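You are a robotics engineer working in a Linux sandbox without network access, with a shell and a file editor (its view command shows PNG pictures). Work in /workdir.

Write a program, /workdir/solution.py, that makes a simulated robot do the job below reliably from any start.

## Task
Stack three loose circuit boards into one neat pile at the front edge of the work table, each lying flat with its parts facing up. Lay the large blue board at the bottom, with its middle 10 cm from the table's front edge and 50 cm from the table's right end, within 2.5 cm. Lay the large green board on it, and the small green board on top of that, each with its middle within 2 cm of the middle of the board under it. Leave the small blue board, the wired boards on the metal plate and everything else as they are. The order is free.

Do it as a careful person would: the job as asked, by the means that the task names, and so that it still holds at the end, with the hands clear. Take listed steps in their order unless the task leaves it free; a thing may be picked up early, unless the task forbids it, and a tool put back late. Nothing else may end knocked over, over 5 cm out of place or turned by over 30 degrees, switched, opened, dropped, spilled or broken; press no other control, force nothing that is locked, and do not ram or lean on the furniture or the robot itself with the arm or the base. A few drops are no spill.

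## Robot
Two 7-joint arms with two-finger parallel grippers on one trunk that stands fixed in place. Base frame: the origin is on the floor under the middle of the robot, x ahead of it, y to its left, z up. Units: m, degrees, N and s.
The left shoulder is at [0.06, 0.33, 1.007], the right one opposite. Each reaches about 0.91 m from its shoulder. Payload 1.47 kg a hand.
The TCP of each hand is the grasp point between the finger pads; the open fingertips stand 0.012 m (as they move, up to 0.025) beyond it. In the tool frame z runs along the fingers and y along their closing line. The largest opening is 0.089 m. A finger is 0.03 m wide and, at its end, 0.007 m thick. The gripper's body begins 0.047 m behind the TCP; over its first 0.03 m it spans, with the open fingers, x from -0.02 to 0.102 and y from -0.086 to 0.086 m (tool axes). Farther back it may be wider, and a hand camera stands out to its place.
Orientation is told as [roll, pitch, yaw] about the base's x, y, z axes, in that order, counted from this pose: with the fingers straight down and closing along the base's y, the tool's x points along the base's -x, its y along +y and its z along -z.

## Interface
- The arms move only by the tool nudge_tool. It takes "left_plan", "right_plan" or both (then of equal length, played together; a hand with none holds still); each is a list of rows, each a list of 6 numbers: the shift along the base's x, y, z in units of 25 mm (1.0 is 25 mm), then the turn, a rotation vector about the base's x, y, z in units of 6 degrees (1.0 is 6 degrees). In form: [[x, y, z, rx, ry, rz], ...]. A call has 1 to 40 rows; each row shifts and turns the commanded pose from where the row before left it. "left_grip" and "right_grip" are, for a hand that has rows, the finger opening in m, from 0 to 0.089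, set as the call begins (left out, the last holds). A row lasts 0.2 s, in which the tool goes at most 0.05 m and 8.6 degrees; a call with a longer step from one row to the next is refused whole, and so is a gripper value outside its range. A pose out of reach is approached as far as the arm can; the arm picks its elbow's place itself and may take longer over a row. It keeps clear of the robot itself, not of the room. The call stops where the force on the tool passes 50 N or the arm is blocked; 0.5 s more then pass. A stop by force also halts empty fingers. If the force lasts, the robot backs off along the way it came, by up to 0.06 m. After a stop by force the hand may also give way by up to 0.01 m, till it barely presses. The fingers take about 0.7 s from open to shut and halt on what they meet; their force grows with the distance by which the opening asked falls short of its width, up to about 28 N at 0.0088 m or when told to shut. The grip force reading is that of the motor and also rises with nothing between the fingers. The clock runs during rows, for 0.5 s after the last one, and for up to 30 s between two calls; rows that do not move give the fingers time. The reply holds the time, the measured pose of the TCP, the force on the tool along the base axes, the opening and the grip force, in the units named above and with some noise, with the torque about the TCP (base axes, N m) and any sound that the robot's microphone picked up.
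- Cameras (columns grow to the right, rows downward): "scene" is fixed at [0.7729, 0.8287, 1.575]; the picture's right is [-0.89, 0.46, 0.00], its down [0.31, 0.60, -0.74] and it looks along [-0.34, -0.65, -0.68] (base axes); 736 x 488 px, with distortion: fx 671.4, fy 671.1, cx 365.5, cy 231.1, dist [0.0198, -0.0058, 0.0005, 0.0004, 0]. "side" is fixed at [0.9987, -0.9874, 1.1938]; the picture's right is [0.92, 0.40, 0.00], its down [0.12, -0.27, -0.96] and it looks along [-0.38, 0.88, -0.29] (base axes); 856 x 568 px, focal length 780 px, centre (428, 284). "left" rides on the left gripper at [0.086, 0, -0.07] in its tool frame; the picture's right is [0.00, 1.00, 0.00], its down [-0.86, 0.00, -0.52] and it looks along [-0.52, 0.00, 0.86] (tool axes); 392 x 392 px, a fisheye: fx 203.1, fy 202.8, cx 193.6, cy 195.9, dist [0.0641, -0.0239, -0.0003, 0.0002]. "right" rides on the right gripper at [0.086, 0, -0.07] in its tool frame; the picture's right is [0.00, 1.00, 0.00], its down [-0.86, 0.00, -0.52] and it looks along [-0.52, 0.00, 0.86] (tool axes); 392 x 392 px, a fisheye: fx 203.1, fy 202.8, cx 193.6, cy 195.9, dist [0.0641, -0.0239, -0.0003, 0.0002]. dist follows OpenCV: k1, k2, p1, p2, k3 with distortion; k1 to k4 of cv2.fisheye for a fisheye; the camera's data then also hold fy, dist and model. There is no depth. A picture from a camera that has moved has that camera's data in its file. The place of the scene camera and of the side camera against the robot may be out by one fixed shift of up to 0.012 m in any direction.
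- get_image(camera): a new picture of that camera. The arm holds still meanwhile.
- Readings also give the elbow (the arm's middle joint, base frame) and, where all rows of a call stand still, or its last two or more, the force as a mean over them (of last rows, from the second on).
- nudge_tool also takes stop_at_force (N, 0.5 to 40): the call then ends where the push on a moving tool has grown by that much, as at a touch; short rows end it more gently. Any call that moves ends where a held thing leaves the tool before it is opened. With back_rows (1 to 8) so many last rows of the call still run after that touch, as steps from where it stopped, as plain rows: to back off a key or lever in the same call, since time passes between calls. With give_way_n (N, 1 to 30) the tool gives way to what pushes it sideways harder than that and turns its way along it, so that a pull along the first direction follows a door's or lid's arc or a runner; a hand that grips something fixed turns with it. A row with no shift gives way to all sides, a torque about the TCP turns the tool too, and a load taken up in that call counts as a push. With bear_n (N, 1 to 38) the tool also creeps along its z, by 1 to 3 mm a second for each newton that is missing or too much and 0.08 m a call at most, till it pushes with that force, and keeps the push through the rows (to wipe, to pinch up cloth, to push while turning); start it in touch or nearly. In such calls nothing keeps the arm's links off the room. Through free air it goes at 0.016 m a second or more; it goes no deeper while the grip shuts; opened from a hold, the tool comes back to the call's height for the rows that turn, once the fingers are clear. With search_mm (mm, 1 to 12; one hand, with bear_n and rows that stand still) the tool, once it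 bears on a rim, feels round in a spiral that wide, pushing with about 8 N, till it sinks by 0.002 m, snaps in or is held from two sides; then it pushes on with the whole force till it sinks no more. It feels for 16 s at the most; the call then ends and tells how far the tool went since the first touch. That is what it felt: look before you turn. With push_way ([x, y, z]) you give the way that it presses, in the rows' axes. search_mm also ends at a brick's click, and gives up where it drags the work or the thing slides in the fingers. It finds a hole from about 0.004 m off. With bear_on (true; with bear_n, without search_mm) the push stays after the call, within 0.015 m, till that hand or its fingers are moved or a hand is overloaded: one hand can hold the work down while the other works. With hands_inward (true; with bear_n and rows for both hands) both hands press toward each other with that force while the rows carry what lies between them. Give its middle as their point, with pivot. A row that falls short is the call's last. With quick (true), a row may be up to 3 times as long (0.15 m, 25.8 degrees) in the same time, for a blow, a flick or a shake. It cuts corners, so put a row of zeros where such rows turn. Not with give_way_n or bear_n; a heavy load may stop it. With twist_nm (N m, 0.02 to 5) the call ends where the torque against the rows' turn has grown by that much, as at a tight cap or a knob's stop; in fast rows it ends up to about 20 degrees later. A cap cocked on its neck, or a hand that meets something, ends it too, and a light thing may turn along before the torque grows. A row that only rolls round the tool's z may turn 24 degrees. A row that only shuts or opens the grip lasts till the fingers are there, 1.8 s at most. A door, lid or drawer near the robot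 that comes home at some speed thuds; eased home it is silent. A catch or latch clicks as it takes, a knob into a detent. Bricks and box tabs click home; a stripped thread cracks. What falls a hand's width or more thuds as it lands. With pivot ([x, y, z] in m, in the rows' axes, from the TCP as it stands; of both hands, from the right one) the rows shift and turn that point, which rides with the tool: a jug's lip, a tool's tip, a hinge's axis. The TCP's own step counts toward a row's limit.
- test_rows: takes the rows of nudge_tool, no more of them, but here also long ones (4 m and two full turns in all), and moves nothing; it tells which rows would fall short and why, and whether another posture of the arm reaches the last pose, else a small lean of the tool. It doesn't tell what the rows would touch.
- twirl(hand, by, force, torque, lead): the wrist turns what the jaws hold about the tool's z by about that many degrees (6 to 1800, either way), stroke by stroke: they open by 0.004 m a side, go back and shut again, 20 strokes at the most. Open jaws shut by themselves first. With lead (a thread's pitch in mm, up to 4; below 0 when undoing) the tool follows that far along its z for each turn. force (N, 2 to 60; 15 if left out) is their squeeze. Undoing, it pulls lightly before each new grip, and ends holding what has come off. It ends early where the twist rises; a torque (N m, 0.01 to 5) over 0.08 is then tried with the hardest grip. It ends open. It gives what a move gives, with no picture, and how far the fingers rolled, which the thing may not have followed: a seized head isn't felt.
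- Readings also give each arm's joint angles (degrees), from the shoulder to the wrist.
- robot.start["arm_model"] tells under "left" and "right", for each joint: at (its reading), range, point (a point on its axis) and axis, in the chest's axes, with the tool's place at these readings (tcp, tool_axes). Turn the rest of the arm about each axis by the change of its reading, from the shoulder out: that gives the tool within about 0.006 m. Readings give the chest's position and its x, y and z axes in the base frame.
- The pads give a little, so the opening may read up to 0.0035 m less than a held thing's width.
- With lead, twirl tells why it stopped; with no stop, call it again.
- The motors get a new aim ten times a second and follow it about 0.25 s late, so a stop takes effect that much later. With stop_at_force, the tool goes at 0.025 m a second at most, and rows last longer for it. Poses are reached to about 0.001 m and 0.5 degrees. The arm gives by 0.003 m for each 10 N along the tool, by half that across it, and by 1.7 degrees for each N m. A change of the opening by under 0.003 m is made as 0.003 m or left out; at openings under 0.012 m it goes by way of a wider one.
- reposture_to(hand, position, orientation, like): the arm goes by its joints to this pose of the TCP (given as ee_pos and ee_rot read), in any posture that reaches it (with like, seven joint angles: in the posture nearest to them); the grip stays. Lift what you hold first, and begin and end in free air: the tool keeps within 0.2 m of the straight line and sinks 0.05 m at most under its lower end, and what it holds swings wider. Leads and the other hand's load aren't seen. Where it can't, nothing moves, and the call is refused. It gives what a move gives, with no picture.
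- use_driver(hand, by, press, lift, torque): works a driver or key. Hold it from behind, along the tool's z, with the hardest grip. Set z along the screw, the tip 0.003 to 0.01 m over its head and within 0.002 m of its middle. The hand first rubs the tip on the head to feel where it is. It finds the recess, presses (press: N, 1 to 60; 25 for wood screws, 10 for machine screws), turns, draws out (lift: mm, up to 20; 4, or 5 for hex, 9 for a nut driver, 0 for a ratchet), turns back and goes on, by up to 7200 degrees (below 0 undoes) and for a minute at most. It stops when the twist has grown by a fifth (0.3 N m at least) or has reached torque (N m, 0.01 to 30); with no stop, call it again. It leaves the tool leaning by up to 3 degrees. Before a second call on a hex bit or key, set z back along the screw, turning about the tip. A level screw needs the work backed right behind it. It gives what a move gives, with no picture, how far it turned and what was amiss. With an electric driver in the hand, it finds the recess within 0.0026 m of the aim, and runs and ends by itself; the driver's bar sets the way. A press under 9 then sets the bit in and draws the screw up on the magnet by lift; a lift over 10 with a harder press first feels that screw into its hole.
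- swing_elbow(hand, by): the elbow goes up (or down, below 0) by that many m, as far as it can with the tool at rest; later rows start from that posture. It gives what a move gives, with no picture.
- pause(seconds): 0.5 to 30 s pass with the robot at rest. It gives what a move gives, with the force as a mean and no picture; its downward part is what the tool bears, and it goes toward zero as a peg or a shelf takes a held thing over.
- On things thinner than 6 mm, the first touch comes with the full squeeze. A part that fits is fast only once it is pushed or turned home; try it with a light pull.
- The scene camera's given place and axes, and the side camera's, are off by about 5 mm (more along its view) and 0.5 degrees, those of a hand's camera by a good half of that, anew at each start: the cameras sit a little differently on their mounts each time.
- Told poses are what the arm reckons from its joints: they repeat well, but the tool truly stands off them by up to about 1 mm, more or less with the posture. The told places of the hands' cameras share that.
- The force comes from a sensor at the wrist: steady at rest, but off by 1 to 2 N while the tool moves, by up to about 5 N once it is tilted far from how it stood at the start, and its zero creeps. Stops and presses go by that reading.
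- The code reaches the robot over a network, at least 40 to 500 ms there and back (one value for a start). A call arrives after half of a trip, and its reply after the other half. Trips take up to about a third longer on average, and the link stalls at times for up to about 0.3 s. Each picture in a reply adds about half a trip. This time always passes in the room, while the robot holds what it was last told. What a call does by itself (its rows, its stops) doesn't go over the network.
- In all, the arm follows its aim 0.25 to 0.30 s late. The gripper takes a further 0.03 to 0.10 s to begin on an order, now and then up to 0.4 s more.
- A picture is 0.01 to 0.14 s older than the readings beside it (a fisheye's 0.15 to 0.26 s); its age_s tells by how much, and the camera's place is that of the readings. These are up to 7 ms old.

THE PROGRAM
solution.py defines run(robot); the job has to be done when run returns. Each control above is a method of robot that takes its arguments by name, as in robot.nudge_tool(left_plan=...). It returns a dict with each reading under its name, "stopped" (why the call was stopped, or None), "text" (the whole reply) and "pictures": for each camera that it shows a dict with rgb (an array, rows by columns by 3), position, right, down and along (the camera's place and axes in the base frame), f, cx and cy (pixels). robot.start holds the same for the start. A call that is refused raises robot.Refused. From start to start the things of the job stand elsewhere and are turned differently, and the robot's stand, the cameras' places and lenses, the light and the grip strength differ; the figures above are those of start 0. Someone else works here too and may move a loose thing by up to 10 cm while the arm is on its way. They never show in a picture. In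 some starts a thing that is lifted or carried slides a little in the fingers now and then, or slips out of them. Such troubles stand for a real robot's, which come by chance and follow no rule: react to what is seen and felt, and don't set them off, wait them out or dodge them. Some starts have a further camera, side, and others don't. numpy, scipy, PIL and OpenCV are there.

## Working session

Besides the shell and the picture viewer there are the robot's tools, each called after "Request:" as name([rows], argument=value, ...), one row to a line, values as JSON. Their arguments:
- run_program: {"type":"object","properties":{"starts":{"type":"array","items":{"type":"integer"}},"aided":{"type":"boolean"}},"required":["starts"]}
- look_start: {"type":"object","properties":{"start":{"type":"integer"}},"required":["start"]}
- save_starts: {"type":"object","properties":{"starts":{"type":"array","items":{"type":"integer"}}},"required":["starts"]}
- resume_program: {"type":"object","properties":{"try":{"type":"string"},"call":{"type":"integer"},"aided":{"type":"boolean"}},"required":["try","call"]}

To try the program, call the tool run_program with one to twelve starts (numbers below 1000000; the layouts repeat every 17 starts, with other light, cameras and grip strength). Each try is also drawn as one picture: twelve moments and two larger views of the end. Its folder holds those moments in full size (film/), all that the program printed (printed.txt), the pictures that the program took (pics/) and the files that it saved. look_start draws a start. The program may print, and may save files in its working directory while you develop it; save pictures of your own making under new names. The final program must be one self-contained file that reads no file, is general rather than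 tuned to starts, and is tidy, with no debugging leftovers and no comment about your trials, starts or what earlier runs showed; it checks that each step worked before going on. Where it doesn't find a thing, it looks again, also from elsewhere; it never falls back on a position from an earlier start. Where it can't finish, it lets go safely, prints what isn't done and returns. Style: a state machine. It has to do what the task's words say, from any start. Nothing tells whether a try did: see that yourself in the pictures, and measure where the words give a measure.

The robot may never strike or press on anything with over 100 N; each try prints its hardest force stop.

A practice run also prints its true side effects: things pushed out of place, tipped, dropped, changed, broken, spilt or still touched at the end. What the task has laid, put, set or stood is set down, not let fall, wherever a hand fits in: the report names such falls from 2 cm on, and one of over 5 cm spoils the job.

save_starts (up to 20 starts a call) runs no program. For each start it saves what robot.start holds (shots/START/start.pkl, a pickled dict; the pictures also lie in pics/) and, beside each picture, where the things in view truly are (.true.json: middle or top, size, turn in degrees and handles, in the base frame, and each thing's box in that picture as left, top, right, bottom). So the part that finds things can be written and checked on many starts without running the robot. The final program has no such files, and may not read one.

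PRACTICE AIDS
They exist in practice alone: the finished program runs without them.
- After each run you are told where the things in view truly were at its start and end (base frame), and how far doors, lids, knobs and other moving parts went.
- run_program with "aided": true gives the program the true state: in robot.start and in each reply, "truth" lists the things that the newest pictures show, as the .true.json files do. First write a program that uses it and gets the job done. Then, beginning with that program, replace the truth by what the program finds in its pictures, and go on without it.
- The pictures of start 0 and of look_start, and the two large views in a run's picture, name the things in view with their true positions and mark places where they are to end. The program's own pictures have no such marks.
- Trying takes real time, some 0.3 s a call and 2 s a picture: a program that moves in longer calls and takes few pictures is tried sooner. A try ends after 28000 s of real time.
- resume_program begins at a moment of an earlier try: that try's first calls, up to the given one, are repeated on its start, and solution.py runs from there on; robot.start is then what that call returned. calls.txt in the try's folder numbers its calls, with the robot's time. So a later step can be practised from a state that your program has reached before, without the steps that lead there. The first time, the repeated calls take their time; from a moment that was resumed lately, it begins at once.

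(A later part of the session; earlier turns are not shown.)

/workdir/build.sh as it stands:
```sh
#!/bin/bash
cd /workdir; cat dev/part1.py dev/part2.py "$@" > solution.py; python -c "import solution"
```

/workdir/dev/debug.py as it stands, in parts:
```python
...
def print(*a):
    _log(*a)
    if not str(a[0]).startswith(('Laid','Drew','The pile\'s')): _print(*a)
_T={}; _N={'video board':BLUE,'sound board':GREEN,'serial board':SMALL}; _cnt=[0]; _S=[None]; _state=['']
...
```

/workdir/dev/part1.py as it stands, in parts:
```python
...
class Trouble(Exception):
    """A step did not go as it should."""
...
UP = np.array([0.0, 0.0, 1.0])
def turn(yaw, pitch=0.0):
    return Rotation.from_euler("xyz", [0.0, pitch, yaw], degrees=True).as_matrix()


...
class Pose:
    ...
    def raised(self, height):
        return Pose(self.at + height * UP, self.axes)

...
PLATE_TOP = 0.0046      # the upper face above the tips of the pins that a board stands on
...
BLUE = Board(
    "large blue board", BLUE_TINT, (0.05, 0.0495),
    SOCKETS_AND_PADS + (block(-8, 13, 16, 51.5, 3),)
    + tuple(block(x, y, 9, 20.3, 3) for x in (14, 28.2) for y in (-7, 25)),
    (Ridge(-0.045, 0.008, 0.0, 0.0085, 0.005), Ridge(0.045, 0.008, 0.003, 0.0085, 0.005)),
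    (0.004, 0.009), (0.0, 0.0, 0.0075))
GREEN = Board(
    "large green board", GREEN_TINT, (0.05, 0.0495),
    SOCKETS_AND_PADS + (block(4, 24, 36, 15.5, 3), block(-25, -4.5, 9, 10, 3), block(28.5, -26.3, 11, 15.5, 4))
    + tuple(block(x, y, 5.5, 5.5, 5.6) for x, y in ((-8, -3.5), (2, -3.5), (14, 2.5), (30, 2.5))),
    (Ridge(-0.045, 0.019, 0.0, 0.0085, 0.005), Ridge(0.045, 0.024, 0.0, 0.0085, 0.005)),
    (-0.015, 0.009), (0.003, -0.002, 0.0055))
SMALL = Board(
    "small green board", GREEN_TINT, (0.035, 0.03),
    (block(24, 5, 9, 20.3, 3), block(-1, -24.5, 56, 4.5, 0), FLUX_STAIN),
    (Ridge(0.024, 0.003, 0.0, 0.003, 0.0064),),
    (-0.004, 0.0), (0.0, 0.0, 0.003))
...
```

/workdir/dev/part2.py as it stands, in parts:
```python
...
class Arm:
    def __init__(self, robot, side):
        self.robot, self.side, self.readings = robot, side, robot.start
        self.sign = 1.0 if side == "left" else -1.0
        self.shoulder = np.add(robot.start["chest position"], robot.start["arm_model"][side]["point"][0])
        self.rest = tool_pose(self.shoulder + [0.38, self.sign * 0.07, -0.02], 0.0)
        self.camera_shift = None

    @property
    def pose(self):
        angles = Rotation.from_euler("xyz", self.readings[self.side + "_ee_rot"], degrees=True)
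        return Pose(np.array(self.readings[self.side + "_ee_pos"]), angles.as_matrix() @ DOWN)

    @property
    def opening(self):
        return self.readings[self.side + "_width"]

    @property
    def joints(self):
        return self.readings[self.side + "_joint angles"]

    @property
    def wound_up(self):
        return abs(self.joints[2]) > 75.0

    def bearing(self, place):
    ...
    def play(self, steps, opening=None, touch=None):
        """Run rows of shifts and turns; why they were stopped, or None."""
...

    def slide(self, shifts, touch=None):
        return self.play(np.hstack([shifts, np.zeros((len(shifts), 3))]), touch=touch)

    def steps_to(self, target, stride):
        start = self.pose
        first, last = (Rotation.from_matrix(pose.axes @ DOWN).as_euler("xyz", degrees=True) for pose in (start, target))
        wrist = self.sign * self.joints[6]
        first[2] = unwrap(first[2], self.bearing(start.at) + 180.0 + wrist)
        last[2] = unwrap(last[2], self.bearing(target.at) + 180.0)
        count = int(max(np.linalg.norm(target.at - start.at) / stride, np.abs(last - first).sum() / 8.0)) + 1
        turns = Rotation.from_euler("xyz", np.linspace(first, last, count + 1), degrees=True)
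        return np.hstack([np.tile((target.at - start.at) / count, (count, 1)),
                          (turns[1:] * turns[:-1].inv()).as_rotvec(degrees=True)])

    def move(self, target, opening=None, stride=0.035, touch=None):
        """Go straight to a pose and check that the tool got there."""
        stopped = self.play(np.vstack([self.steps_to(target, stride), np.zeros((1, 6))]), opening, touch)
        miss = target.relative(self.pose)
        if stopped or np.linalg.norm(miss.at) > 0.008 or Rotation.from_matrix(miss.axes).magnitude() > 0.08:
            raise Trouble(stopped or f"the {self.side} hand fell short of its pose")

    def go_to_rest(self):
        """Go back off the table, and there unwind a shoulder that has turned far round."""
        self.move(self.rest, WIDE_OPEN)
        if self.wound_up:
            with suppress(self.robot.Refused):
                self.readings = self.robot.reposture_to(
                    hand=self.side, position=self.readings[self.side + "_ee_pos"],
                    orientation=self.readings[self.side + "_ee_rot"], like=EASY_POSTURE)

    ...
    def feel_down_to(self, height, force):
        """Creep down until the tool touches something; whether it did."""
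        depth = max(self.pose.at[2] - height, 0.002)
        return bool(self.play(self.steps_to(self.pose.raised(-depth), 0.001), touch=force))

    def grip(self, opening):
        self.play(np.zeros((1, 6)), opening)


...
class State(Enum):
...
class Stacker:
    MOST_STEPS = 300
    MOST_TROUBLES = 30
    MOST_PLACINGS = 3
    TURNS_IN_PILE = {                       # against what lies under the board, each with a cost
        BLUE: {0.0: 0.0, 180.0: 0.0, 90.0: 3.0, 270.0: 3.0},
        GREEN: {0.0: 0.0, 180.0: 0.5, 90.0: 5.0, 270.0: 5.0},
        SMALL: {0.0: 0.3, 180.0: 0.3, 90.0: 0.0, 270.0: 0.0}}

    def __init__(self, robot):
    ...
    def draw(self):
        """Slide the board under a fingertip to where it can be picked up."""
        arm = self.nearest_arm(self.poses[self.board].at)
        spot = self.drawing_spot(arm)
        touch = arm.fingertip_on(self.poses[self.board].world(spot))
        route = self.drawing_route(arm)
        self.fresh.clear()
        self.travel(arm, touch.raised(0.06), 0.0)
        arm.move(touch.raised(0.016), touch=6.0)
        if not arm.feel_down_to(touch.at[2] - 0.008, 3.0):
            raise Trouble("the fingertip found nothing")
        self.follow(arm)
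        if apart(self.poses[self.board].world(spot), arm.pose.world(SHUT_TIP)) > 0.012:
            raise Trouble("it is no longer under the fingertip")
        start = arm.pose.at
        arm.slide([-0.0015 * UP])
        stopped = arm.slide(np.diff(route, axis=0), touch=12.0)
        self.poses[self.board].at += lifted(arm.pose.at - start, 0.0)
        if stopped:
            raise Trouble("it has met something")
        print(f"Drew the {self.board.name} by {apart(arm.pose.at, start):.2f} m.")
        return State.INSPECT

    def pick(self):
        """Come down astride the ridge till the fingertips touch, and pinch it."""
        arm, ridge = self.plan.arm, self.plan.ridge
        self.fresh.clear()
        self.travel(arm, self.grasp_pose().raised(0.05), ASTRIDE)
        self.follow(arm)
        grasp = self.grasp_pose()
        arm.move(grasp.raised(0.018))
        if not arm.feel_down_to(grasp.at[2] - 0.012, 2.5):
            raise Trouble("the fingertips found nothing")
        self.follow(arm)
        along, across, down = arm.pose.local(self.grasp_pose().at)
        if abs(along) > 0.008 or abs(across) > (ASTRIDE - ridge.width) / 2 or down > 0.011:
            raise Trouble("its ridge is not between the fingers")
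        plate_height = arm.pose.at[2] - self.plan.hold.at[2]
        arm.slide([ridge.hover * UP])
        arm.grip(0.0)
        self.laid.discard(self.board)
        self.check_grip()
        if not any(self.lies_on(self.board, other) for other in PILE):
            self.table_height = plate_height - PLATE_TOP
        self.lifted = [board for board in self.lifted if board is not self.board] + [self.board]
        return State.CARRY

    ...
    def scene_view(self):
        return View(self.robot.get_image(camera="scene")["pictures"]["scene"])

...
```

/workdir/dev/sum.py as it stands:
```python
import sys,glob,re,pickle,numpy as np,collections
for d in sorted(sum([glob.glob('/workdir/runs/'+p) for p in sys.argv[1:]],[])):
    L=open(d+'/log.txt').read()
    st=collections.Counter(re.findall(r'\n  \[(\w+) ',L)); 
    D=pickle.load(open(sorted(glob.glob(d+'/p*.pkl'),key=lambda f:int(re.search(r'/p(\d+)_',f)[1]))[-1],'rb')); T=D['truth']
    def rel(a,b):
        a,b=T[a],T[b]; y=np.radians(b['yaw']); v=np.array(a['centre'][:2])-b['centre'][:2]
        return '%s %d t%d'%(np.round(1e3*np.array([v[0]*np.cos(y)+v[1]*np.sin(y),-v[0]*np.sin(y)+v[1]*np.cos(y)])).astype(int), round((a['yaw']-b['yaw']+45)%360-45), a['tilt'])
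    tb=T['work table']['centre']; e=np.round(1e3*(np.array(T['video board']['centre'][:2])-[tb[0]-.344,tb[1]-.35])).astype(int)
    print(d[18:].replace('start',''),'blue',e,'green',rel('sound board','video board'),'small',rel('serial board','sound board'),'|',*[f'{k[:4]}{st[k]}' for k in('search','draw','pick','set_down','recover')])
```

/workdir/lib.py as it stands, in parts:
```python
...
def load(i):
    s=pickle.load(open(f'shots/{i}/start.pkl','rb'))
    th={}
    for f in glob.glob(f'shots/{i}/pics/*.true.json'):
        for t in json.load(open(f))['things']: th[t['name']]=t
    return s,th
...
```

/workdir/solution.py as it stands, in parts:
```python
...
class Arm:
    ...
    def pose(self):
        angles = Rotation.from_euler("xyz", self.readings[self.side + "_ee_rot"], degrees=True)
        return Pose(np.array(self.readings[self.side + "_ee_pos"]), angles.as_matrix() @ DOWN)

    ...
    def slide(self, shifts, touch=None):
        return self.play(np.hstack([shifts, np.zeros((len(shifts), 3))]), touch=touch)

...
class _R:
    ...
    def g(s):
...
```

```bash
cd /workdir && python dev/sum.py '011*'; grep -E '^  \[|^[A-Z]|DROP|rest' runs/011_start126/log.txt | grep -v -E 'recover' | awk '/DROP small/{f=1} f' | head -42 | cut -c1-125; grep -B3 "fell short" runs/011_start126/log.txt | cut -c1-180
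```

```text
104 blue [ 1 -4] green [ 2 -2] 1 t0 small [ 4 -2] 90 t0 | sear0 draw2 pick7 set_3 reco4
125 blue [-1 -1] green [ 2 -2] 1 t0 small [ 4 -2] 89 t0 | sear0 draw2 pick9 set_3 reco6
126 blue [-2 -2] green [-1  3] -3 t0 small [4 1] 91 t5 | sear0 draw38 pick8 set_3 reco5
127 blue [ 0 -1] green [-1  2] 181 t0 small [ 4 -4] 270 t0 | sear0 draw1 pick8 set_3 reco5
128 blue [ 1 -1] green [4 4] 181 t0 small [ 2 -2] 89 t0 | sear0 draw1 pick7 set_3 reco4
129 blue [3 0] green [ 1 -3] 181 t0 small [0 0] 89 t5 | sear0 draw1 pick9 set_6 reco5
131 blue [ 2 -2] green [2 3] 180 t0 small [ 3 -2] 0 t0 | sear0 draw1 pick8 set_4 reco5
133 blue [ 1 -1] green [-1  0] 180 t0 small [ 7 -3] 269 t4 | sear0 draw2 pick7 set_3 reco4
  DROP small green board row 6 12
  [carry r p35 234s] ser [ 0.644 -0.086  0.797] y70 t0.4 | err [-26.  19.] true t18 z[0.759, 0.784]
CARRY, small green board: it is not in the fingers
  [inspect r p36 239s] ser [ 0.675 -0.103  0.761] y90 t16.3 | err [5. 2.] true t18 z[0.759, 0.784]
Drew the small green board by 0.07 m.
  [draw r p37 255s] ser [ 0.663 -0.175  0.761] y89 t16.3 | err [ -7. -71.] true t18 z[0.759, 0.784]
  [inspect r p38 258s] ser [ 0.674 -0.102  0.761] y90 t17.2 | err [4. 2.] true t18 z[0.759, 0.784]
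  [inspect r p39 262s] ser [ 0.674 -0.103  0.761] y89 t17.2 | err [4. 1.] true t18 z[0.759, 0.784]
Drew the small green board by 0.07 m.
  [draw r p40 278s] ser [ 0.653 -0.172  0.761] y89 t17.2 | err [-17. -68.] true t18 z[0.759, 0.784]
  [inspect r p41 281s] ser [ 0.675 -0.102  0.761] y89 t16.9 | err [5. 2.] true t18 z[0.759, 0.784]
  [inspect r p42 284s] ser [ 0.674 -0.103  0.762] y89 t16.9 | err [4. 1.] true t18 z[0.759, 0.784]
Drew the small green board by 0.07 m.
  [draw r p43 300s] ser [ 0.653 -0.171  0.762] y89 t16.9 | err [-16. -67.] true t18 z[0.759, 0.784]
  [inspect r p44 303s] ser [ 0.674 -0.102  0.761] y89 t17.4 | err [5. 2.] true t18 z[0.759, 0.784]
  [inspect r p45 306s] ser [ 0.674 -0.102  0.761] y89 t17.4 | err [5. 2.] true t18 z[0.759, 0.784]
Drew the small green board by 0.08 m.
  [draw r p46 322s] ser [ 0.653 -0.176  0.764] y89 t19.7 | err [-16. -72.] true t18 z[0.759, 0.784]
  [inspect r p47 326s] ser [ 0.674 -0.101  0.76 ] y88 t17.1 | err [5. 3.] true t18 z[0.759, 0.784]
  [inspect r p48 329s] ser [ 0.673 -0.103  0.76 ] y89 t17.1 | err [4. 1.] true t18 z[0.759, 0.784]
Drew the small green board by 0.08 m.
  [draw r p49 345s] ser [ 0.653 -0.176  0.764] y89 t20.1 | err [-16. -72.] true t18 z[0.759, 0.784]
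  [inspect r p50 348s] ser [ 0.674 -0.102  0.761] y89 t17.3 | err [5. 2.] true t18 z[0.759, 0.784]
  [inspect r p51 351s] ser [ 0.673 -0.103  0.761] y89 t17.3 | err [4. 1.] true t18 z[0.759, 0.784]
Drew the small green board by 0.08 m.
  [draw r p52 367s] ser [ 0.652 -0.176  0.761] y89 t17.3 | err [-16. -72.] true t18 z[0.759, 0.784]
  [inspect r p53 370s] ser [ 0.673 -0.102  0.761] y88 t17.5 | err [5. 2.] true t18 z[0.759, 0.784]
  [inspect r p54 374s] ser [ 0.672 -0.102  0.761] y88 t17.5 | err [4. 2.] true t18 z[0.759, 0.784]
Drew the small green board by 0.08 m.
  [draw r p55 390s] ser [ 0.652 -0.177  0.761] y89 t17.5 | err [-16. -73.] true t18 z[0.759, 0.784]
  [inspect r p56 393s] ser [ 0.673 -0.101  0.76 ] y88 t17.3 | err [5. 3.] true t18 z[0.759, 0.784]
  [inspect r p57 397s] ser [ 0.673 -0.103  0.76 ] y88 t17.3 | err [5. 1.] true t18 z[0.759, 0.784]
Drew the small green board by 0.07 m.
  [draw r p58 413s] ser [ 0.652 -0.171  0.764] y89 t20.3 | err [-16. -67.] true t18 z[0.759, 0.784]
  [inspect r p59 416s] ser [ 0.673 -0.101  0.76 ] y88 t17.0 | err [5. 3.] true t18 z[0.759, 0.784]
  [inspect r p60 419s] ser [ 0.672 -0.103  0.76 ] y88 t17.0 | err [4. 1.] true t18 z[0.759, 0.784]
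Drew the small green board by 0.07 m.
  [draw r p61 435s] ser [ 0.658 -0.173  0.764] y89 t20.2 | err [-10. -69.] true t18 z[0.759, 0.784]
  [inspect r p62 439s] ser [ 0.673 -0.101  0.76 ] y88 t17.0 | err [5. 3.] true t18 z[0.759, 0.784]
  [inspect r p63 442s] ser [ 0.672 -0.103  0.76 ] y88 t17.0 | err [4. 1.] true t18 z[0.759, 0.784]
Drew the small green board by 0.07 m.
  [draw r p64 458s] ser [ 0.656 -0.175  0.764] y89 t20.1 | err [-11. -72.] true t18 z[0.759, 0.784]
  [inspect r p147 1072s] ser [ 0.679 -0.105  0.755] y84 t3.5 | err [5. 2.] true t2 z[0.76, 0.769]
    1076.0 r 9 [0.6424, -0.1068, 0.8481] [0.2, 13.4, -173.3] [-1.5, 0.0, -1.3] 0.0196 [36, 79, -85, 32, -100, -83, 176] 
  [pick r p147 1076s] ser [ 0.679 -0.105  0.755] y84 t3.5 | err [5. 2.] true t2 z[0.76, 0.769]
PICK, small green board: the right hand fell short of its pose
```

```bash
cd /workdir && awk '/inspect r p39/{f=1} f' runs/011_start126/log.txt | head -14 | cut -c1-170; python - <<'E'
import pickle,glob,numpy as np
from PIL import Image
ims=[]
for i in (39,40,41):
    D=pickle.load(open(glob.glob(f'/workdir/runs/011_start126/p{i}_*.pkl')[0],'rb')); ims.append(D['pic']['rgb']); print(D['truth']['serial board'])
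Image.fromarray(np.hstack(ims)).resize((1500,500)).save('/workdir/pics/o.png')
E
```

```text
  [inspect r p39 262s] ser [ 0.674 -0.103  0.761] y89 t17.2 | err [4. 1.] true t18 z[0.759, 0.784]
    264.9 r 4 [0.6708, -0.1074, 0.849] [0.0, 40.0, -160.1] [-1.5, 1.0, -0.1] 0.0 [19, 29, -2, 119, -18, -8, 17] 
    267.7 r 3 [0.6703, -0.1082, 0.8059] [0.0, 40.0, -160.2] [-1.6, 0.8, -0.4] 0.0 [22, 35, -6, 118, -17, -14, 17] 
    271.0 r 25 [0.6706, -0.1082, 0.7971] [0.0, 40.0, -160.2] [-1.1, 1.0, 0.8] 0.0 [22, 36, -6, 118, -17, -14, 17] stopped in row 13 (right hand): the force on the tool ch
    272.4 r 1 [0.6708, -0.1081, 0.7969] [0.0, 40.1, -160.2] [-1.7, 0.8, 2.6] 0.0 [22, 36, -6, 118, -17, -15, 17] 
    277.6 r 21 [0.65, -0.1769, 0.7952] [0.0, 40.0, -160.2] [-1.7, 0.8, -0.2] 0.0 [10, 32, -1, 126, -22, -19, 14] 
Drew the small green board by 0.07 m.
  [draw r p40 278s] ser [ 0.653 -0.172  0.761] y89 t17.2 | err [-17. -68.] true t18 z[0.759, 0.784]
    279.2 r 4 [0.6497, -0.1765, 0.8387] [0.0, 40.0, -160.2] [-1.6, 1.0, -0.5] 0.0 [5, 26, 4, 127, -25, -13, 15] 
    280.8 r 4 [0.5765, -0.1923, 0.8713] [0.0, 31.1, -164.8] [-1.2, 0.8, -0.2] 0.0889 [-7, 9, 19, 139, -19, 2, 15] 
  [inspect r p41 281s] ser [ 0.675 -0.102  0.761] y89 t16.9 | err [5. 2.] true t18 z[0.759, 0.784]
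    283.8 r 3 [0.5992, -0.1292, 0.8713] [0.0, 31.1, -159.5] [-1.3, 0.8, -0.5] 0.0889 [1, 15, 17, 130, -23, 5, 18] 
  [inspect r p42 284s] ser [ 0.674 -0.103  0.762] y89 t16.9 | err [4. 1.] true t18 z[0.759, 0.784]
    287.1 r 4 [0.6702, -0.1083, 0.8491] [0.0, 39.8, -159.8] [-1.8, 1.0, -0.3] 0.0 [17, 29, -2, 118, -30, -7, 27] 
{'name': 'serial board', 'centre': [0.67, -0.104, 0.772], 'size': [0.07, 0.06, 0.007], 'yaw': 90.0, 'tilt': 18, 'foot_top_z': [0.759, 0.784]}
{'name': 'serial board', 'centre': [0.67, -0.104, 0.772], 'size': [0.07, 0.06, 0.007], 'yaw': 89.0, 'tilt': 18, 'foot_top_z': [0.759, 0.784]}
{'name': 'serial board', 'centre': [0.67, -0.104, 0.772], 'size': [0.07, 0.06, 0.007], 'yaw': 89.0, 'tilt': 18, 'foot_top_z': [0.759, 0.784]}
```

View /workdir/pics/o.png

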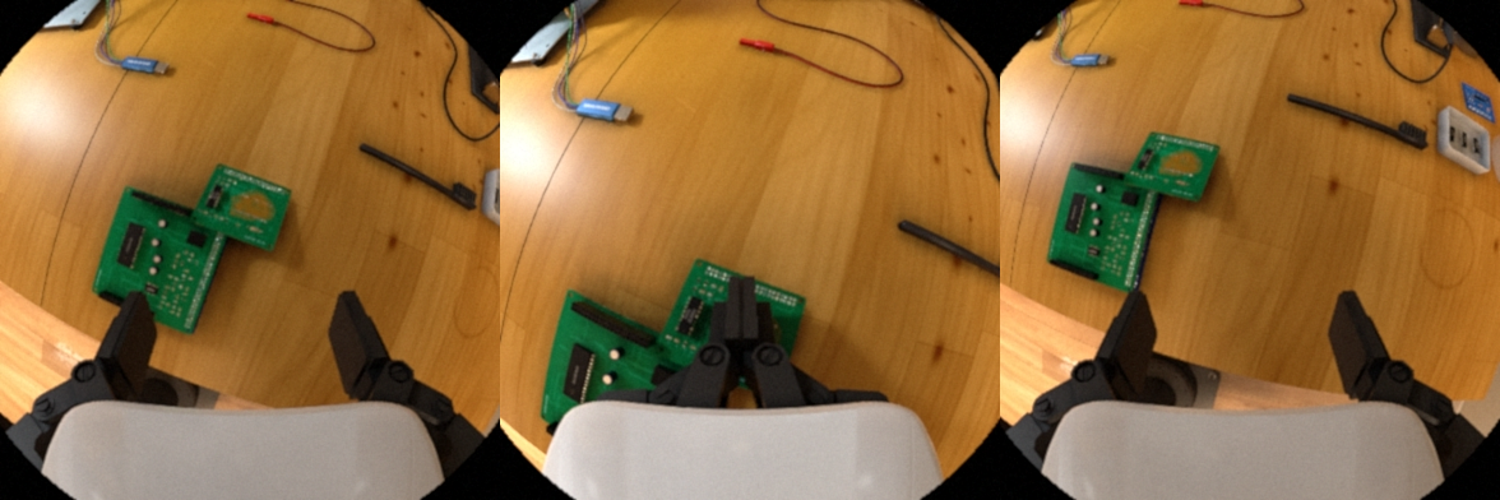

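```bash
cd /workdir && awk '$2>270 && $2<274' runs/011_start126/calls.txt; cp solution.py /tmp/sol_stress.py; cat > dev/exp.py <<'E'

def run(robot):
    arm=Arm(robot,'right')
    def show(tag):
        r=robot.get_image(camera='right'); t={x['name']:x for x in r['truth']}; s=t['serial board']; g=t['sound board']
        print(tag,arm.pose.at.round(4),arm.readings['right_ft_force'],arm.readings['stopped'] and arm.readings['stopped'][:60],s['centre'],s['yaw'],s['tilt'],g['centre'],g['yaw'])
    show('start')
    for i in range(7):
        arm.slide([np.array([-0.0012,-0.004,0])]); show(i)
E
./build.sh dev/exp.py
```

```text
137 271.0 s nudge_tool
138 271.2 s get_image
139 272.4 s nudge_tool
```

Request:
resume_program(try="011_start126", call=139, aided=true)

```text
start 126: the program ran to its end; ended at 283 s after 15 calls; force stops 0; side effects: fluxy board is still touched; picture: runs/012_start126/film.png
truly, at the start (base frame, m): video board middle [0.636, 0.182, 0.767], turned 44.0 degrees; work table middle [0.944, 0.3, 0.38], turned -90.0 degrees; sound board middle [0.649, -0.293, 0.767], turned -48.0 degrees; serial board middle [0.751, -0.04, 0.764], turned 35.0 degrees; flux brush middle [0.768, -0.26, 0.766], turned -90.0 degrees; dead logic chip middle [0.795, -0.37, 0.768], turned -95.0 degrees; scrap tray middle [0.795, -0.39, 0.77], turned -90.0 degrees; dead logic chip middle [0.797, -0.39, 0.768], turned -89.0 degrees; dead logic chip middle [0.799, -0.41, 0.768], turned -83.0 degrees; glass dish middle [0.81, -0.49, 0.772], turned -90.0 degrees
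truly, at the end (base frame, m): video board middle [0.598, -0.052, 0.767], turned 0.0 degrees; work table middle [0.944, 0.3, 0.38], turned -90.0 degrees; sound board middle [0.6, -0.054, 0.781], turned -1.0 degrees; serial board middle [0.661, -0.131, 0.769], turned 88.0 degrees; flux brush middle [0.768, -0.26, 0.766], turned -90.0 degrees; debug probe middle [0.778, 0.046, 0.764], turned -90.0 degrees; red power plug middle [0.88, -0.045, 0.764], turned -90.0 degrees; dead logic chip middle [0.795, -0.37, 0.768], turned -95.0 degrees; two-core power lead middle [0.942, -0.094, 0.763]; scrap tray middle [0.795, -0.39, 0.77], turned -90.0 degrees; dead logic chip middle [0.797, -0.39, 0.768], turned -89.0 degrees; dead logic chip middle [0.799, -0.41, 0.768], turned -83.0 degrees; green debug wire middle [0.84, 0.128, 0.785]; cream debug wire middle [0.836, 0.131, 0.782]; blue debug wire middle [0.839, 0.13, 0.78]; purple debug wire middle [0.842, 0.127, 0.778]
start [ 0.6707 -0.108   0.7971] [-1.7, 0.8, 2.6] None [0.67, -0.104, 0.772] 89.0 18 [0.601, -0.051, 0.779] 0.0
0 [ 0.6687 -0.1113  0.7967] [-1.5, 1.4, 3.1] None [0.668, -0.107, 0.772] 89.0 18 [0.6, -0.052, 0.779] -2.0
1 [ 0.6676 -0.1163  0.7963] [-1.6, 1.0, 1.5] None [0.666, -0.112, 0.77] 86.0 10 [0.6, -0.053, 0.782] -2.0
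2 [ 0.6661 -0.1207  0.796 ] [-1.7, 0.7, 0.8] None [0.664, -0.116, 0.77] 87.0 9 [0.6, -0.054, 0.782] -1.0
3 [ 0.6653 -0.124   0.7952] [-1.7, 0.7, 0.3] None [0.664, -0.12, 0.769] 87.0 8 [0.6, -0.055, 0.782] -1.0
4 [ 0.6647 -0.1283  0.796 ] [-1.2, 0.6, 0.0] None [0.663, -0.124, 0.769] 87.0 8 [0.6, -0.054, 0.781] -1.0
5 [ 0.6626 -0.1322  0.7959] [-1.4, 1.0, 0.1] None [0.662, -0.127, 0.769] 88.0 8 [0.6, -0.054, 0.781] -1.0
6 [ 0.6618 -0.136   0.7957] [-1.3, 0.9, 0.3] None [0.661, -0.131, 0.769] 88.0 8 [0.6, -0.054, 0.781] -1.0
```

```bash
cd /workdir && python - <<'E'
p='dev/part2.py'; s=open(p).read()
def rep(a,b):
    global s
    assert s.count(a)==1,(s.count(a),a)
    s=s.replace(a,b)
rep('''        return abs(self.joints[2]) > 75.0
''','''        return max(abs(self.joints[2]), abs(self.joints[4])) > 75.0
''')
rep('''and there unwind a shoulder that has turned far round''','''and there unwind an arm whose joints have turned far round''')
rep('''        wrist = self.sign * self.joints[6]
''','''        wrist = np.clip(self.sign * self.joints[6], -35.0, 35.0)
''')
rep('''    @property
    def joints(self):''','''    @property
    def force(self):
        return np.array(self.readings[self.side + "_ft_force"])

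    @property
    def joints(self):''')
rep('''    def slide(self, shifts, touch=None):
        return self.play(np.hstack([shifts, np.zeros((len(shifts), 3))]), touch=touch)
''','''    def shift(self, by, touch=None):
        return self.play([np.append(by, np.zeros(3))], touch=touch)
''')
rep('''        arm.slide([ridge.hover * UP])
''','''        arm.shift(ridge.hover * UP)
''')
rep('''    def grip(self, opening):''','''    def drag(self, steps, unloaded):
        """Take small steps while pressing lightly on what is under the fingertip; whether all went freely."""
        for step in steps:
            if (self.force - unloaded)[2] < 1.0 and not self.feel_down_to(self.pose.at[2] - 0.025, 2.5):
                return False
            sink = np.clip(0.0004 * (4.0 - (self.force - unloaded)[2]), -0.001, 0.002)
            if self.shift(step - sink * UP, touch=10.0) or np.linalg.norm(self.force - unloaded) > 12.0:
                return False
        return True

    def grip(self, opening):''')
rep('''        if not arm.feel_down_to(touch.at[2] - 0.008, 3.0):
''','''        unloaded = arm.force
        if not arm.feel_down_to(touch.at[2] - 0.012, 3.0):
''')
rep('''        arm.slide([-0.0015 * UP])
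        stopped = arm.slide(np.diff(route, axis=0), touch=12.0)
''','''        went_freely = arm.drag(np.diff(route, axis=0), unloaded)
''')
rep('''        if stopped:
            raise Trouble("it has met something")''','''        if not went_freely:
            raise Trouble("it has met something")''')
rep("        arm.move(touch.raised(0.016), touch=6.0)","        arm.move(touch.raised(0.02), touch=6.0)")
rep("MOST_STEPS = 300","MOST_STEPS = 240")
open(p,'w').write(s)
E
./build.sh dev/debug.py; awk '$2>233 && $2<237' runs/011_start126/calls.txt
```

```text
119 233.2 s nudge_tool
120 234.4 s nudge_tool
121 236.1 s nudge_tool
```

```bash
cd /workdir && cat > dev/seed.py <<'E'

def _survey(s):
    for arm in s.arms: arm.go_to_rest(); arm.camera_shift=np.zeros(3)
    s.scene_view(); s.table_height=0.7585
    for n,b in _N.items():
        t=_T[n]; s.poses[b]=Pose(np.array([*t['centre'][:2],t['foot_top_z'][0]+PLATE_TOP]),turn(t['yaw']))
    s.laid={BLUE,GREEN}; s.lifted=[BLUE,GREEN,SMALL]
    return State.DECIDE
Stacker.survey=_survey
E
./build.sh dev/debug.py dev/seed.py
```

```text
(no output)
```

Request:
resume_program(try="011_start126", call=121, aided=true)

```text
start 126: the program ran to its end; ended at 684 s after 258 calls; force stops 0; side effects: none; picture: runs/013_start126/film.png
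truly, at the start (base frame, m): video board middle [0.636, 0.182, 0.767], turned 44.0 degrees; work table middle [0.944, 0.3, 0.38], turned -90.0 degrees; sound board middle [0.649, -0.293, 0.767], turned -48.0 degrees; serial board middle [0.751, -0.04, 0.764], turned 35.0 degrees; flux brush middle [0.768, -0.26, 0.766], turned -90.0 degrees; dead logic chip middle [0.795, -0.37, 0.768], turned -95.0 degrees; scrap tray middle [0.795, -0.39, 0.77], turned -90.0 degrees; dead logic chip middle [0.797, -0.39, 0.768], turned -89.0 degrees; dead logic chip middle [0.799, -0.41, 0.768], turned -83.0 degrees; glass dish middle [0.81, -0.49, 0.772], turned -90.0 degrees
truly, at the end (base frame, m): video board middle [0.606, -0.037, 0.767], turned 2.0 degrees; work table middle [0.944, 0.3, 0.38], turned -90.0 degrees; sound board middle [0.611, -0.034, 0.779], turned 2.0 degrees; serial board middle [0.615, -0.035, 0.786], turned 2.0 degrees; flux brush middle [0.768, -0.26, 0.766], turned -90.0 degrees; dead logic chip middle [0.795, -0.37, 0.768], turned -95.0 degrees; scrap tray middle [0.795, -0.39, 0.77], turned -90.0 degrees; dead logic chip middle [0.797, -0.39, 0.768], turned -89.0 degrees; dead logic chip middle [0.799, -0.41, 0.768], turned -83.0 degrees; glass dish middle [0.81, -0.49, 0.772], turned -90.0 degrees
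CARRY, small green board: it is not in the fingers
PICK, small green board: its ridge is not between the fingers
PICK, small green board: its ridge is not between the fingers
CARRY, small green board: it is not in the fingers
The three boards are stacked.
```

```bash
cd /workdir && awk '/inspect/{f=1} f' runs/013_start126/log.txt | head -60 | cut -c1-125
```

```text
  [inspect r p4 256s] sou [ 0.601 -0.048  0.768] y-0 t2.4 | err [-0.  3.] true t0 z[0.772, 0.786]
    261.2 r 13 [0.5558, -0.0278, 0.8427] [0.0, 0.0, -90.4] [-0.3, -0.4, -0.3] 0.0199 [17, 30, 17, 99, -11, 53, -51] 
    262.9 r 2 [0.553, -0.0358, 0.8108] [0.0, 0.0, -90.0] [-0.8, 0.0, -0.2] 0.0199 [16, 32, 17, 102, -12, 48, -52] 
    266.7 r 30 [0.5538, -0.0356, 0.7999] [0.0, 0.0, -90.0] [-0.5, 0.1, 0.2] 0.0199 [16, 33, 16, 102, -12, 47, -51] stopped in
    268.4 r 1 [0.5536, -0.0357, 0.801] [0.0, 0.0, -90.0] [-0.3, 0.3, -0.2] 0.0199 [16, 33, 16, 102, -12, 47, -51] 
    269.6 r 1 [0.5536, -0.0356, 0.801] [0.0, 0.0, -90.0] [-0.2, 0.3, -0.2] 0.0053 [16, 33, 16, 102, -12, 47, -51] 
  [pick r p6 270s] sou [ 0.599 -0.055  0.769] y-0 t2.4 | err [ 0. -4.] true t0 z[0.772, 0.786]
    271.0 r 3 [0.5534, -0.0359, 0.818] [-0.1, 0.0, -90.0] [0.2, 0.4, -0.8] 0.0053 [16, 31, 17, 102, -11, 49, -52] 
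    274.7 r 12 [0.5585, 0.1282, 0.8167] [-0.3, 3.4, -90.8] [0.0, -0.1, -0.7] 0.0053 [31, 50, 18, 70, -12, 60, -41] 
  [carry r p8 275s] sou [0.601 0.11  0.784] y-1 t2.0 | err [-2. -3.] true t3 z[0.784, 0.804]
    276.4 r 2 [0.5602, 0.1276, 0.8169] [-0.4, 3.4, -89.8] [-0.3, 0.2, -1.0] 0.0053 [30, 51, 18, 69, -13, 60, -42] 
    282.8 r 40 [0.5603, 0.1275, 0.7915] [-0.3, 3.3, -89.8] [0.1, 0.2, 0.1] 0.0053 [31, 53, 17, 70, -13, 57, -42] stopped in r
    284.0 r 1 [0.5603, 0.1275, 0.7915] [-0.3, 3.3, -89.8] [0.4, -0.1, -0.4] 0.014 [31, 53, 17, 70, -13, 57, -42] 
    285.9 r 5 [0.5601, 0.1267, 0.8415] [-0.3, 3.4, -89.8] [0.1, 0.4, -0.7] 0.014 [30, 49, 18, 69, -12, 62, -42] 
  rest large green board 3.0 table 0.7585
Laid the large green board down at [0.603 0.11 ].
  [set_down r p8 286s] sou [0.603 0.11  0.766] y-0 t0.1 | err [-2. -4.] true t0 z[0.76, 0.773]
    290.1 r 17 [0.4394, -0.399, 0.9871] [0.0, -0.1, -179.9] [-0.1, -0.2, -0.1] 0.0889 [-4, -17, -6, 131, -2, 66, -9] 
    292.9 l 10 [0.5284, 0.1395, 0.876] [0.0, 30.8, 158.0] [0.0, 0.1, -0.1] 0.0886 [29, 3, -7, 145, 2, 1, -2] 
  [inspect l p9 293s] sou [0.61  0.115 0.763] y0 t1.2 | err [5. 1.] true t0 z[0.76, 0.773]
    297.1 l 10 [0.4396, 0.3999, 0.9865] [-0.1, 0.5, -179.9] [0.0, -0.4, -0.4] 0.0886 [15, -19, -23, 131, -8, 66, -4] 
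    300.2 r 11 [0.5282, -0.0883, 0.8757] [0.1, 31.0, -152.5] [-1.5, 0.8, -0.7] 0.0889 [16, 6, 10, 141, -8, 2, 6] 
  [inspect r p10 300s] vid [ 0.597 -0.048  0.755] y-0 t0.1 | err [-1.  4.] true t0 z[0.76, 0.773]
    303.9 r 4 [0.599, -0.1297, 0.8671] [0.0, 30.8, -159.9] [-1.6, 0.7, -0.5] 0.0889 [14, 15, 6, 131, -9, 4, 8] 
  [inspect r p11 304s] ser [ 0.67  -0.035  0.762] y57 t9.8 | err [-0.  4.] true t13 z[0.759, 0.784]
    306.6 r 3 [0.5971, -0.0697, 0.8722] [-0.2, 31.1, -154.1] [-0.6, 0.8, -1.0] 0.0889 [17, 17, 8, 126, -10, 6, 8] 
  [inspect r p12 307s] ser [ 0.669 -0.035  0.762] y58 t12.2 | err [-1.  4.] true t13 z[0.759, 0.784]
    309.8 r 4 [0.6632, -0.0408, 0.8502] [0.0, 40.1, -154.4] [-0.9, 1.0, -0.2] 0.0 [24, 31, 0, 115, -13, -6, 11] 
    312.5 r 3 [0.6635, -0.0402, 0.8094] [0.0, 40.1, -154.4] [-1.5, 1.2, -0.7] 0.0 [26, 37, -2, 114, -12, -11, 11] 
    316.2 r 32 [0.6643, -0.0403, 0.7993] [-0.1, 40.1, -154.4] [-1.1, 1.2, 0.8] 0.0 [26, 38, -3, 113, -12, -12, 11] stopped in
    317.7 r 1 [0.6671, -0.0401, 0.7988] [-0.1, 40.2, -154.4] [-0.8, 1.1, 0.8] 0.0 [26, 39, -2, 112, -12, -12, 11] 
    318.8 r 1 [0.671, -0.0403, 0.7981] [-0.1, 40.2, -154.4] [-2.2, 1.0, 2.7] 0.0 [25, 39, -2, 112, -12, -12, 11] 
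    319.8 r 1 [0.6761, -0.0406, 0.7971] [0.0, 40.1, -154.4] [-1.5, 1.1, 0.3] 0.0 [24, 40, -2, 110, -12, -11, 11] 
    320.8 r 1 [0.6805, -0.0401, 0.7968] [0.0, 40.2, -154.4] [-1.7, 0.8, 2.1] 0.0 [24, 41, -1, 109, -12, -10, 11] 
    321.9 r 1 [0.6859, -0.0408, 0.7941] [-0.1, 40.1, -154.4] [-1.3, 0.6, 0.0] 0.0 [23, 42, 0, 108, -13, -10, 10] 
    324.1 r 26 [0.6863, -0.0405, 0.7912] [-0.1, 40.1, -154.4] [-1.2, 1.0, 0.1] 0.0 [23, 42, -1, 108, -13, -10, 10] stopped in
    325.3 r 1 [0.6911, -0.0413, 0.7905] [-0.1, 40.2, -154.4] [-1.2, 1.3, 1.4] 0.0 [23, 43, 0, 107, -13, -10, 10] 
    326.4 r 1 [0.6947, -0.043, 0.7904] [-0.1, 40.2, -154.4] [-2.1, 1.1, 3.0] 0.0 [22, 43, 0, 106, -13, -10, 10] 
    327.4 r 1 [0.6984, -0.0463, 0.7903] [-0.2, 40.3, -154.5] [-2.3, 1.3, 3.1] 0.0 [21, 43, 1, 106, -13, -9, 10] 
    328.5 r 1 [0.7, -0.0498, 0.7906] [-0.2, 40.3, -154.5] [-0.9, 1.7, 3.4] 0.0 [20, 44, 2, 106, -14, -10, 9] 
    329.5 r 1 [0.7008, -0.0549, 0.7904] [-0.1, 40.3, -154.5] [-1.8, 1.9, 3.4] 0.0 [19, 43, 2, 106, -14, -10, 9] 
    330.6 r 1 [0.7011, -0.0602, 0.7905] [-0.1, 40.3, -154.4] [-1.2, 1.8, 3.5] 0.0 [18, 43, 3, 106, -14, -10, 9] 
    331.6 r 1 [0.7012, -0.0651, 0.7904] [-0.1, 40.3, -154.4] [-1.8, 1.8, 3.3] 0.0 [17, 43, 3, 107, -15, -10, 8] 
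    332.7 r 1 [0.7004, -0.0693, 0.7906] [-0.1, 40.3, -154.4] [-1.4, 2.3, 3.4] 0.0 [16, 43, 4, 107, -15, -10, 8] 
    333.7 r 1 [0.7011, -0.0758, 0.7904] [0.0, 40.3, -154.5] [-0.7, 1.1, 3.6] 0.0 [15, 42, 4, 108, -15, -10, 8] 
    334.7 r 1 [0.701, -0.0801, 0.7906] [-0.1, 40.2, -154.5] [-1.4, 1.1, 2.6] 0.0 [14, 42, 5, 108, -16, -10, 8] 
    335.8 r 1 [0.701, -0.0845, 0.7904] [-0.1, 40.3, -154.4] [-1.6, 2.0, 3.0] 0.0 [13, 42, 5, 108, -16, -11, 7] 
    336.8 r 1 [0.7015, -0.0903, 0.7903] [-0.1, 40.3, -154.4] [-1.1, 1.6, 3.4] 0.0 [12, 42, 6, 109, -17, -11, 7] 
    337.8 r 1 [0.7012, -0.0954, 0.7905] [0.0, 40.3, -154.4] [-1.2, 1.1, 3.7] 0.0 [11, 42, 6, 109, -17, -11, 7] 
    338.8 r 1 [0.7007, -0.0995, 0.7903] [-0.1, 40.3, -154.4] [-0.9, 1.9, 3.2] 0.0 [10, 42, 7, 110, -17, -11, 6] 
    339.9 r 1 [0.6997, -0.1047, 0.7903] [-0.1, 40.3, -154.4] [-0.6, 1.5, 3.3] 0.0 [9, 41, 7, 110, -18, -12, 6] 
    340.9 r 1 [0.6976, -0.1102, 0.7906] [-0.1, 40.3, -154.4] [-1.2, 2.1, 3.9] 0.0 [8, 41, 8, 111, -18, -12, 6] 
    341.9 r 1 [0.6969, -0.1155, 0.7907] [0.0, 40.2, -154.5] [-1.5, 1.1, 2.7] 0.0 [8, 41, 8, 112, -18, -12, 6] 
    343.0 r 1 [0.6958, -0.1198, 0.7902] [-0.1, 40.3, -154.5] [-0.4, 1.8, 3.3] 0.0 [7, 40, 8, 112, -19, -12, 5] 
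    344.0 r 1 [0.6942, -0.1242, 0.7904] [-0.1, 40.3, -154.4] [-1.1, 2.4, 3.4] 0.0 [6, 40, 9, 113, -19, -13, 5] 
    345.1 r 1 [0.693, -0.1297, 0.7903] [-0.1, 40.3, -154.4] [-0.7, 2.1, 3.8] 0.0 [5, 40, 9, 114, -20, -13, 5] 
    346.1 r 1 [0.691, -0.1345, 0.7905] [-0.1, 40.3, -154.3] [-0.6, 2.0, 4.0] 0.0 [4, 40, 10, 114, -20, -13, 5] 
    347.2 r 1 [0.6886, -0.14, 0.7904] [-0.1, 40.2, -154.4] [-0.4, 1.9, 2.5] 0.0 [3, 39, 10, 115, -21, -13, 4] 
    348.2 r 1 [0.6854, -0.1445, 0.7904] [0.0, 40.3, -154.4] [-0.6, 1.7, 3.4] 0.0 [2, 39, 10, 116, -21, -14, 4] 
    349.4 r 1 [0.6816, -0.1499, 0.7903] [-0.1, 40.3, -154.4] [-0.2, 1.4, 2.9] 0.0 [1, 38, 11, 117, -21, -15, 4] 
```

```bash
cd /workdir && grep -E '^  \[|^[A-Z]|DROP|rest' runs/013_start126/log.txt | grep -v -E 'recover' | cut -c1-125 | awk 'NR<4 || NR>14'
```

```text
The pile's place is at [ 0.602 -0.04 ].
  [measure_table r p3 252s] vid [ 0.598 -0.052  0.765] y0 t0.0 | err [0. 0.] true t0 z[0.76, 0.773]
  [inspect r p4 256s] sou [ 0.601 -0.048  0.768] y-0 t2.4 | err [-0.  3.] true t0 z[0.772, 0.786]
  [inspect r p14 360s] ser [ 0.664 -0.165  0.752] y58 t1.3 | err [1. 4.] true t0 z[0.76, 0.767]
  [inspect r p15 362s] vid [ 0.597 -0.049  0.755] y-0 t0.7 | err [-1.  3.] true t0 z[0.76, 0.773]
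  [pick r p17 375s] vid [ 0.595 -0.055  0.755] y-0 t0.7 | err [ 0. -3.] true t0 z[0.76, 0.773]
  [carry r p19 378s] vid [ 0.602 -0.039  0.782] y0 t0.5 | err [-3. -2.] true t6 z[0.777, 0.805]
  rest large blue board 3.2 table 0.7584
Laid the large blue board down at [ 0.602 -0.04 ].
  [set_down r p19 388s] vid [ 0.602 -0.04   0.766] y0 t0.1 | err [-3. -3.] true t0 z[0.76, 0.773]
  [inspect r p20 392s] vid [ 0.604 -0.034  0.755] y3 t0.8 | err [-1.  3.] true t0 z[0.76, 0.773]
  [inspect l p21 400s] sou [0.611 0.114 0.763] y0 t0.0 | err [6. 0.] true t0 z[0.76, 0.773]
  [pick r p23 416s] vid [ 0.602 -0.042  0.757] y2 t4.1 | err [ 0. -4.] true t0 z[0.76, 0.773]
  [carry r p25 419s] vid [ 0.601 -0.041  0.783] y-0 t0.9 | err [-4. -3.] true t4 z[0.778, 0.801]
  rest large blue board 2.0 table 0.7604
Laid the large blue board down at [ 0.602 -0.039].
  [set_down r p25 429s] vid [ 0.602 -0.039  0.767] y0 t0.1 | err [-4. -2.] true t0 z[0.76, 0.773]
  [inspect r p26 432s] vid [ 0.605 -0.033  0.755] y3 t0.8 | err [-1.  4.] true t0 z[0.76, 0.773]
  [inspect l p27 440s] sou [0.61  0.115 0.763] y0 t1.0 | err [5. 1.] true t0 z[0.76, 0.773]
  [pick r p29 456s] vid [ 0.603 -0.042  0.757] y2 t4.3 | err [ 0. -5.] true t0 z[0.76, 0.773]
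  [carry r p31 459s] vid [ 0.602 -0.04   0.783] y0 t0.6 | err [-4. -2.] true t4 z[0.778, 0.801]
  rest large blue board 2.3 table 0.7601
Laid the large blue board down at [ 0.602 -0.04 ].
  [set_down r p31 469s] vid [ 0.602 -0.04   0.767] y0 t0.0 | err [-3. -3.] true t0 z[0.76, 0.773]
  [inspect r p32 473s] vid [ 0.605 -0.034  0.755] y3 t0.7 | err [-0.  3.] true t0 z[0.76, 0.773]
  [inspect l p33 480s] sou [0.61  0.114 0.763] y0 t1.3 | err [5. 0.] true t0 z[0.76, 0.773]
  [pick l p35 495s] sou [0.609 0.111 0.761] y0 t0.2 | err [-0. -2.] true t0 z[0.76, 0.773]
  [carry l p37 500s] sou [ 0.61  -0.036  0.784] y2 t0.8 | err [ 3. -3.] true t0 z[0.781, 0.795]
  rest large green board 0.6 table 0.7586
Laid the large green board down at [ 0.61  -0.036].
  [set_down l p37 508s] sou [ 0.61  -0.036  0.776] y2 t0.1 | err [ 3. -2.] true t0 z[0.772, 0.786]
  [inspect l p38 511s] sou [ 0.612 -0.033  0.775] y2 t1.0 | err [5. 1.] true t0 z[0.772, 0.786]
  [inspect r p39 519s] ser [ 0.665 -0.165  0.75 ] y57 t0.7 | err [2. 4.] true t0 z[0.76, 0.767]
  [pick r p41 531s] ser [ 0.662 -0.165  0.754] y57 t0.5 | err [-2.  1.] true t0 z[0.76, 0.768]
  [carry r p41 532s] ser [ 0.662 -0.165  0.798] y57 t0.0 | err [-5. -2.] true t0 z[0.76, 0.767]
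CARRY, small green board: it is not in the fingers
  [inspect r p42 537s] ser [ 0.668 -0.159  0.751] y58 t1.2 | err [1. 4.] true t0 z[0.76, 0.767]
  [pick r p44 546s] ser [ 0.664 -0.159  0.751] y59 t1.2 | err [-3.  4.] true t0 z[0.76, 0.767]
PICK, small green board: its ridge is not between the fingers
  [inspect r p45 552s] ser [ 0.668 -0.159  0.751] y58 t1.2 | err [1. 4.] true t0 z[0.76, 0.767]
  [pick r p47 561s] ser [ 0.663 -0.159  0.752] y59 t1.2 | err [-4.  4.] true t0 z[0.76, 0.767]
PICK, small green board: its ridge is not between the fingers
  [inspect r p48 566s] ser [ 0.668 -0.16   0.751] y58 t1.2 | err [1. 3.] true t0 z[0.76, 0.767]
  [pick r p50 580s] ser [ 0.669 -0.167  0.755] y58 t0.5 | err [ 4. -1.] true t0 z[0.76, 0.767]
  [carry r p52 585s] ser [ 0.611 -0.031  0.791] y2 t1.7 | err [-2. -3.] true t0 z[0.793, 0.801]
  rest small green board 0.1 table 0.7584
Laid the small green board down at [ 0.611 -0.032].
  [set_down r p52 593s] ser [ 0.611 -0.032  0.785] y3 t0.1 | err [-5. -4.] true t4 z[0.779, 0.792]
  [inspect r p53 597s] ser [ 0.615 -0.025  0.778] y3 t1.0 | err [-1.  3.] true t4 z[0.779, 0.792]
  [pick r p55 610s] ser [ 0.613 -0.031  0.778] y2 t1.0 | err [ 0. -3.] true t4 z[0.779, 0.792]
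  [carry r p56 612s] ser [ 0.61  -0.032  0.797] y3 t0.1 | err [2. 3.] true t0 z[0.782, 0.789]
CARRY, small green board: it is not in the fingers
  [inspect r p57 618s] ser [ 0.607 -0.031  0.779] y7 t0.8 | err [-1.  4.] true t0 z[0.782, 0.789]
  [pick l p59 636s] ser [ 0.612 -0.038  0.785] y8 t1.4 | err [ 2. -3.] true t0 z[0.782, 0.79]
  [carry l p61 638s] ser [ 0.609 -0.031  0.795] y3 t1.3 | err [ 2. -3.] true t1 z[0.792, 0.8]
  rest small green board 1.8 table 0.7584
Laid the small green board down at [ 0.61  -0.032].
  [set_down l p61 647s] ser [ 0.61  -0.032  0.787] y3 t0.0 | err [ 2. -3.] true t4 z[0.779, 0.792]
  [inspect l p62 650s] ser [ 0.612 -0.028  0.788] y2 t1.7 | err [4. 1.] true t4 z[0.779, 0.792]
  [pick l p64 664s] ser [ 0.611 -0.032  0.785] y1 t1.8 | err [-0. -3.] true t1 z[0.782, 0.79]
  [carry l p66 667s] ser [ 0.616 -0.038  0.796] y2 t1.4 | err [ 3. -3.] true t1 z[0.794, 0.802]
  rest small green board 0.3 table 0.7584
Laid the small green board down at [ 0.616 -0.038].
  [set_down l p66 676s] ser [ 0.616 -0.038  0.785] y2 t0.0 | err [ 1. -3.] true t0 z[0.782, 0.789]
  [inspect l p67 679s] ser [ 0.62  -0.035  0.786] y2 t1.9 | err [ 5. -0.] true t0 z[0.782, 0.789]
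The three boards are stacked.
  [finish l p67 684s] vid [ 0.609 -0.036  0.764] y2 t0.6 | err [3. 1.] true t0 z[0.76, 0.773] sou [ 0.613 -0.036  0.774] y2 t
```

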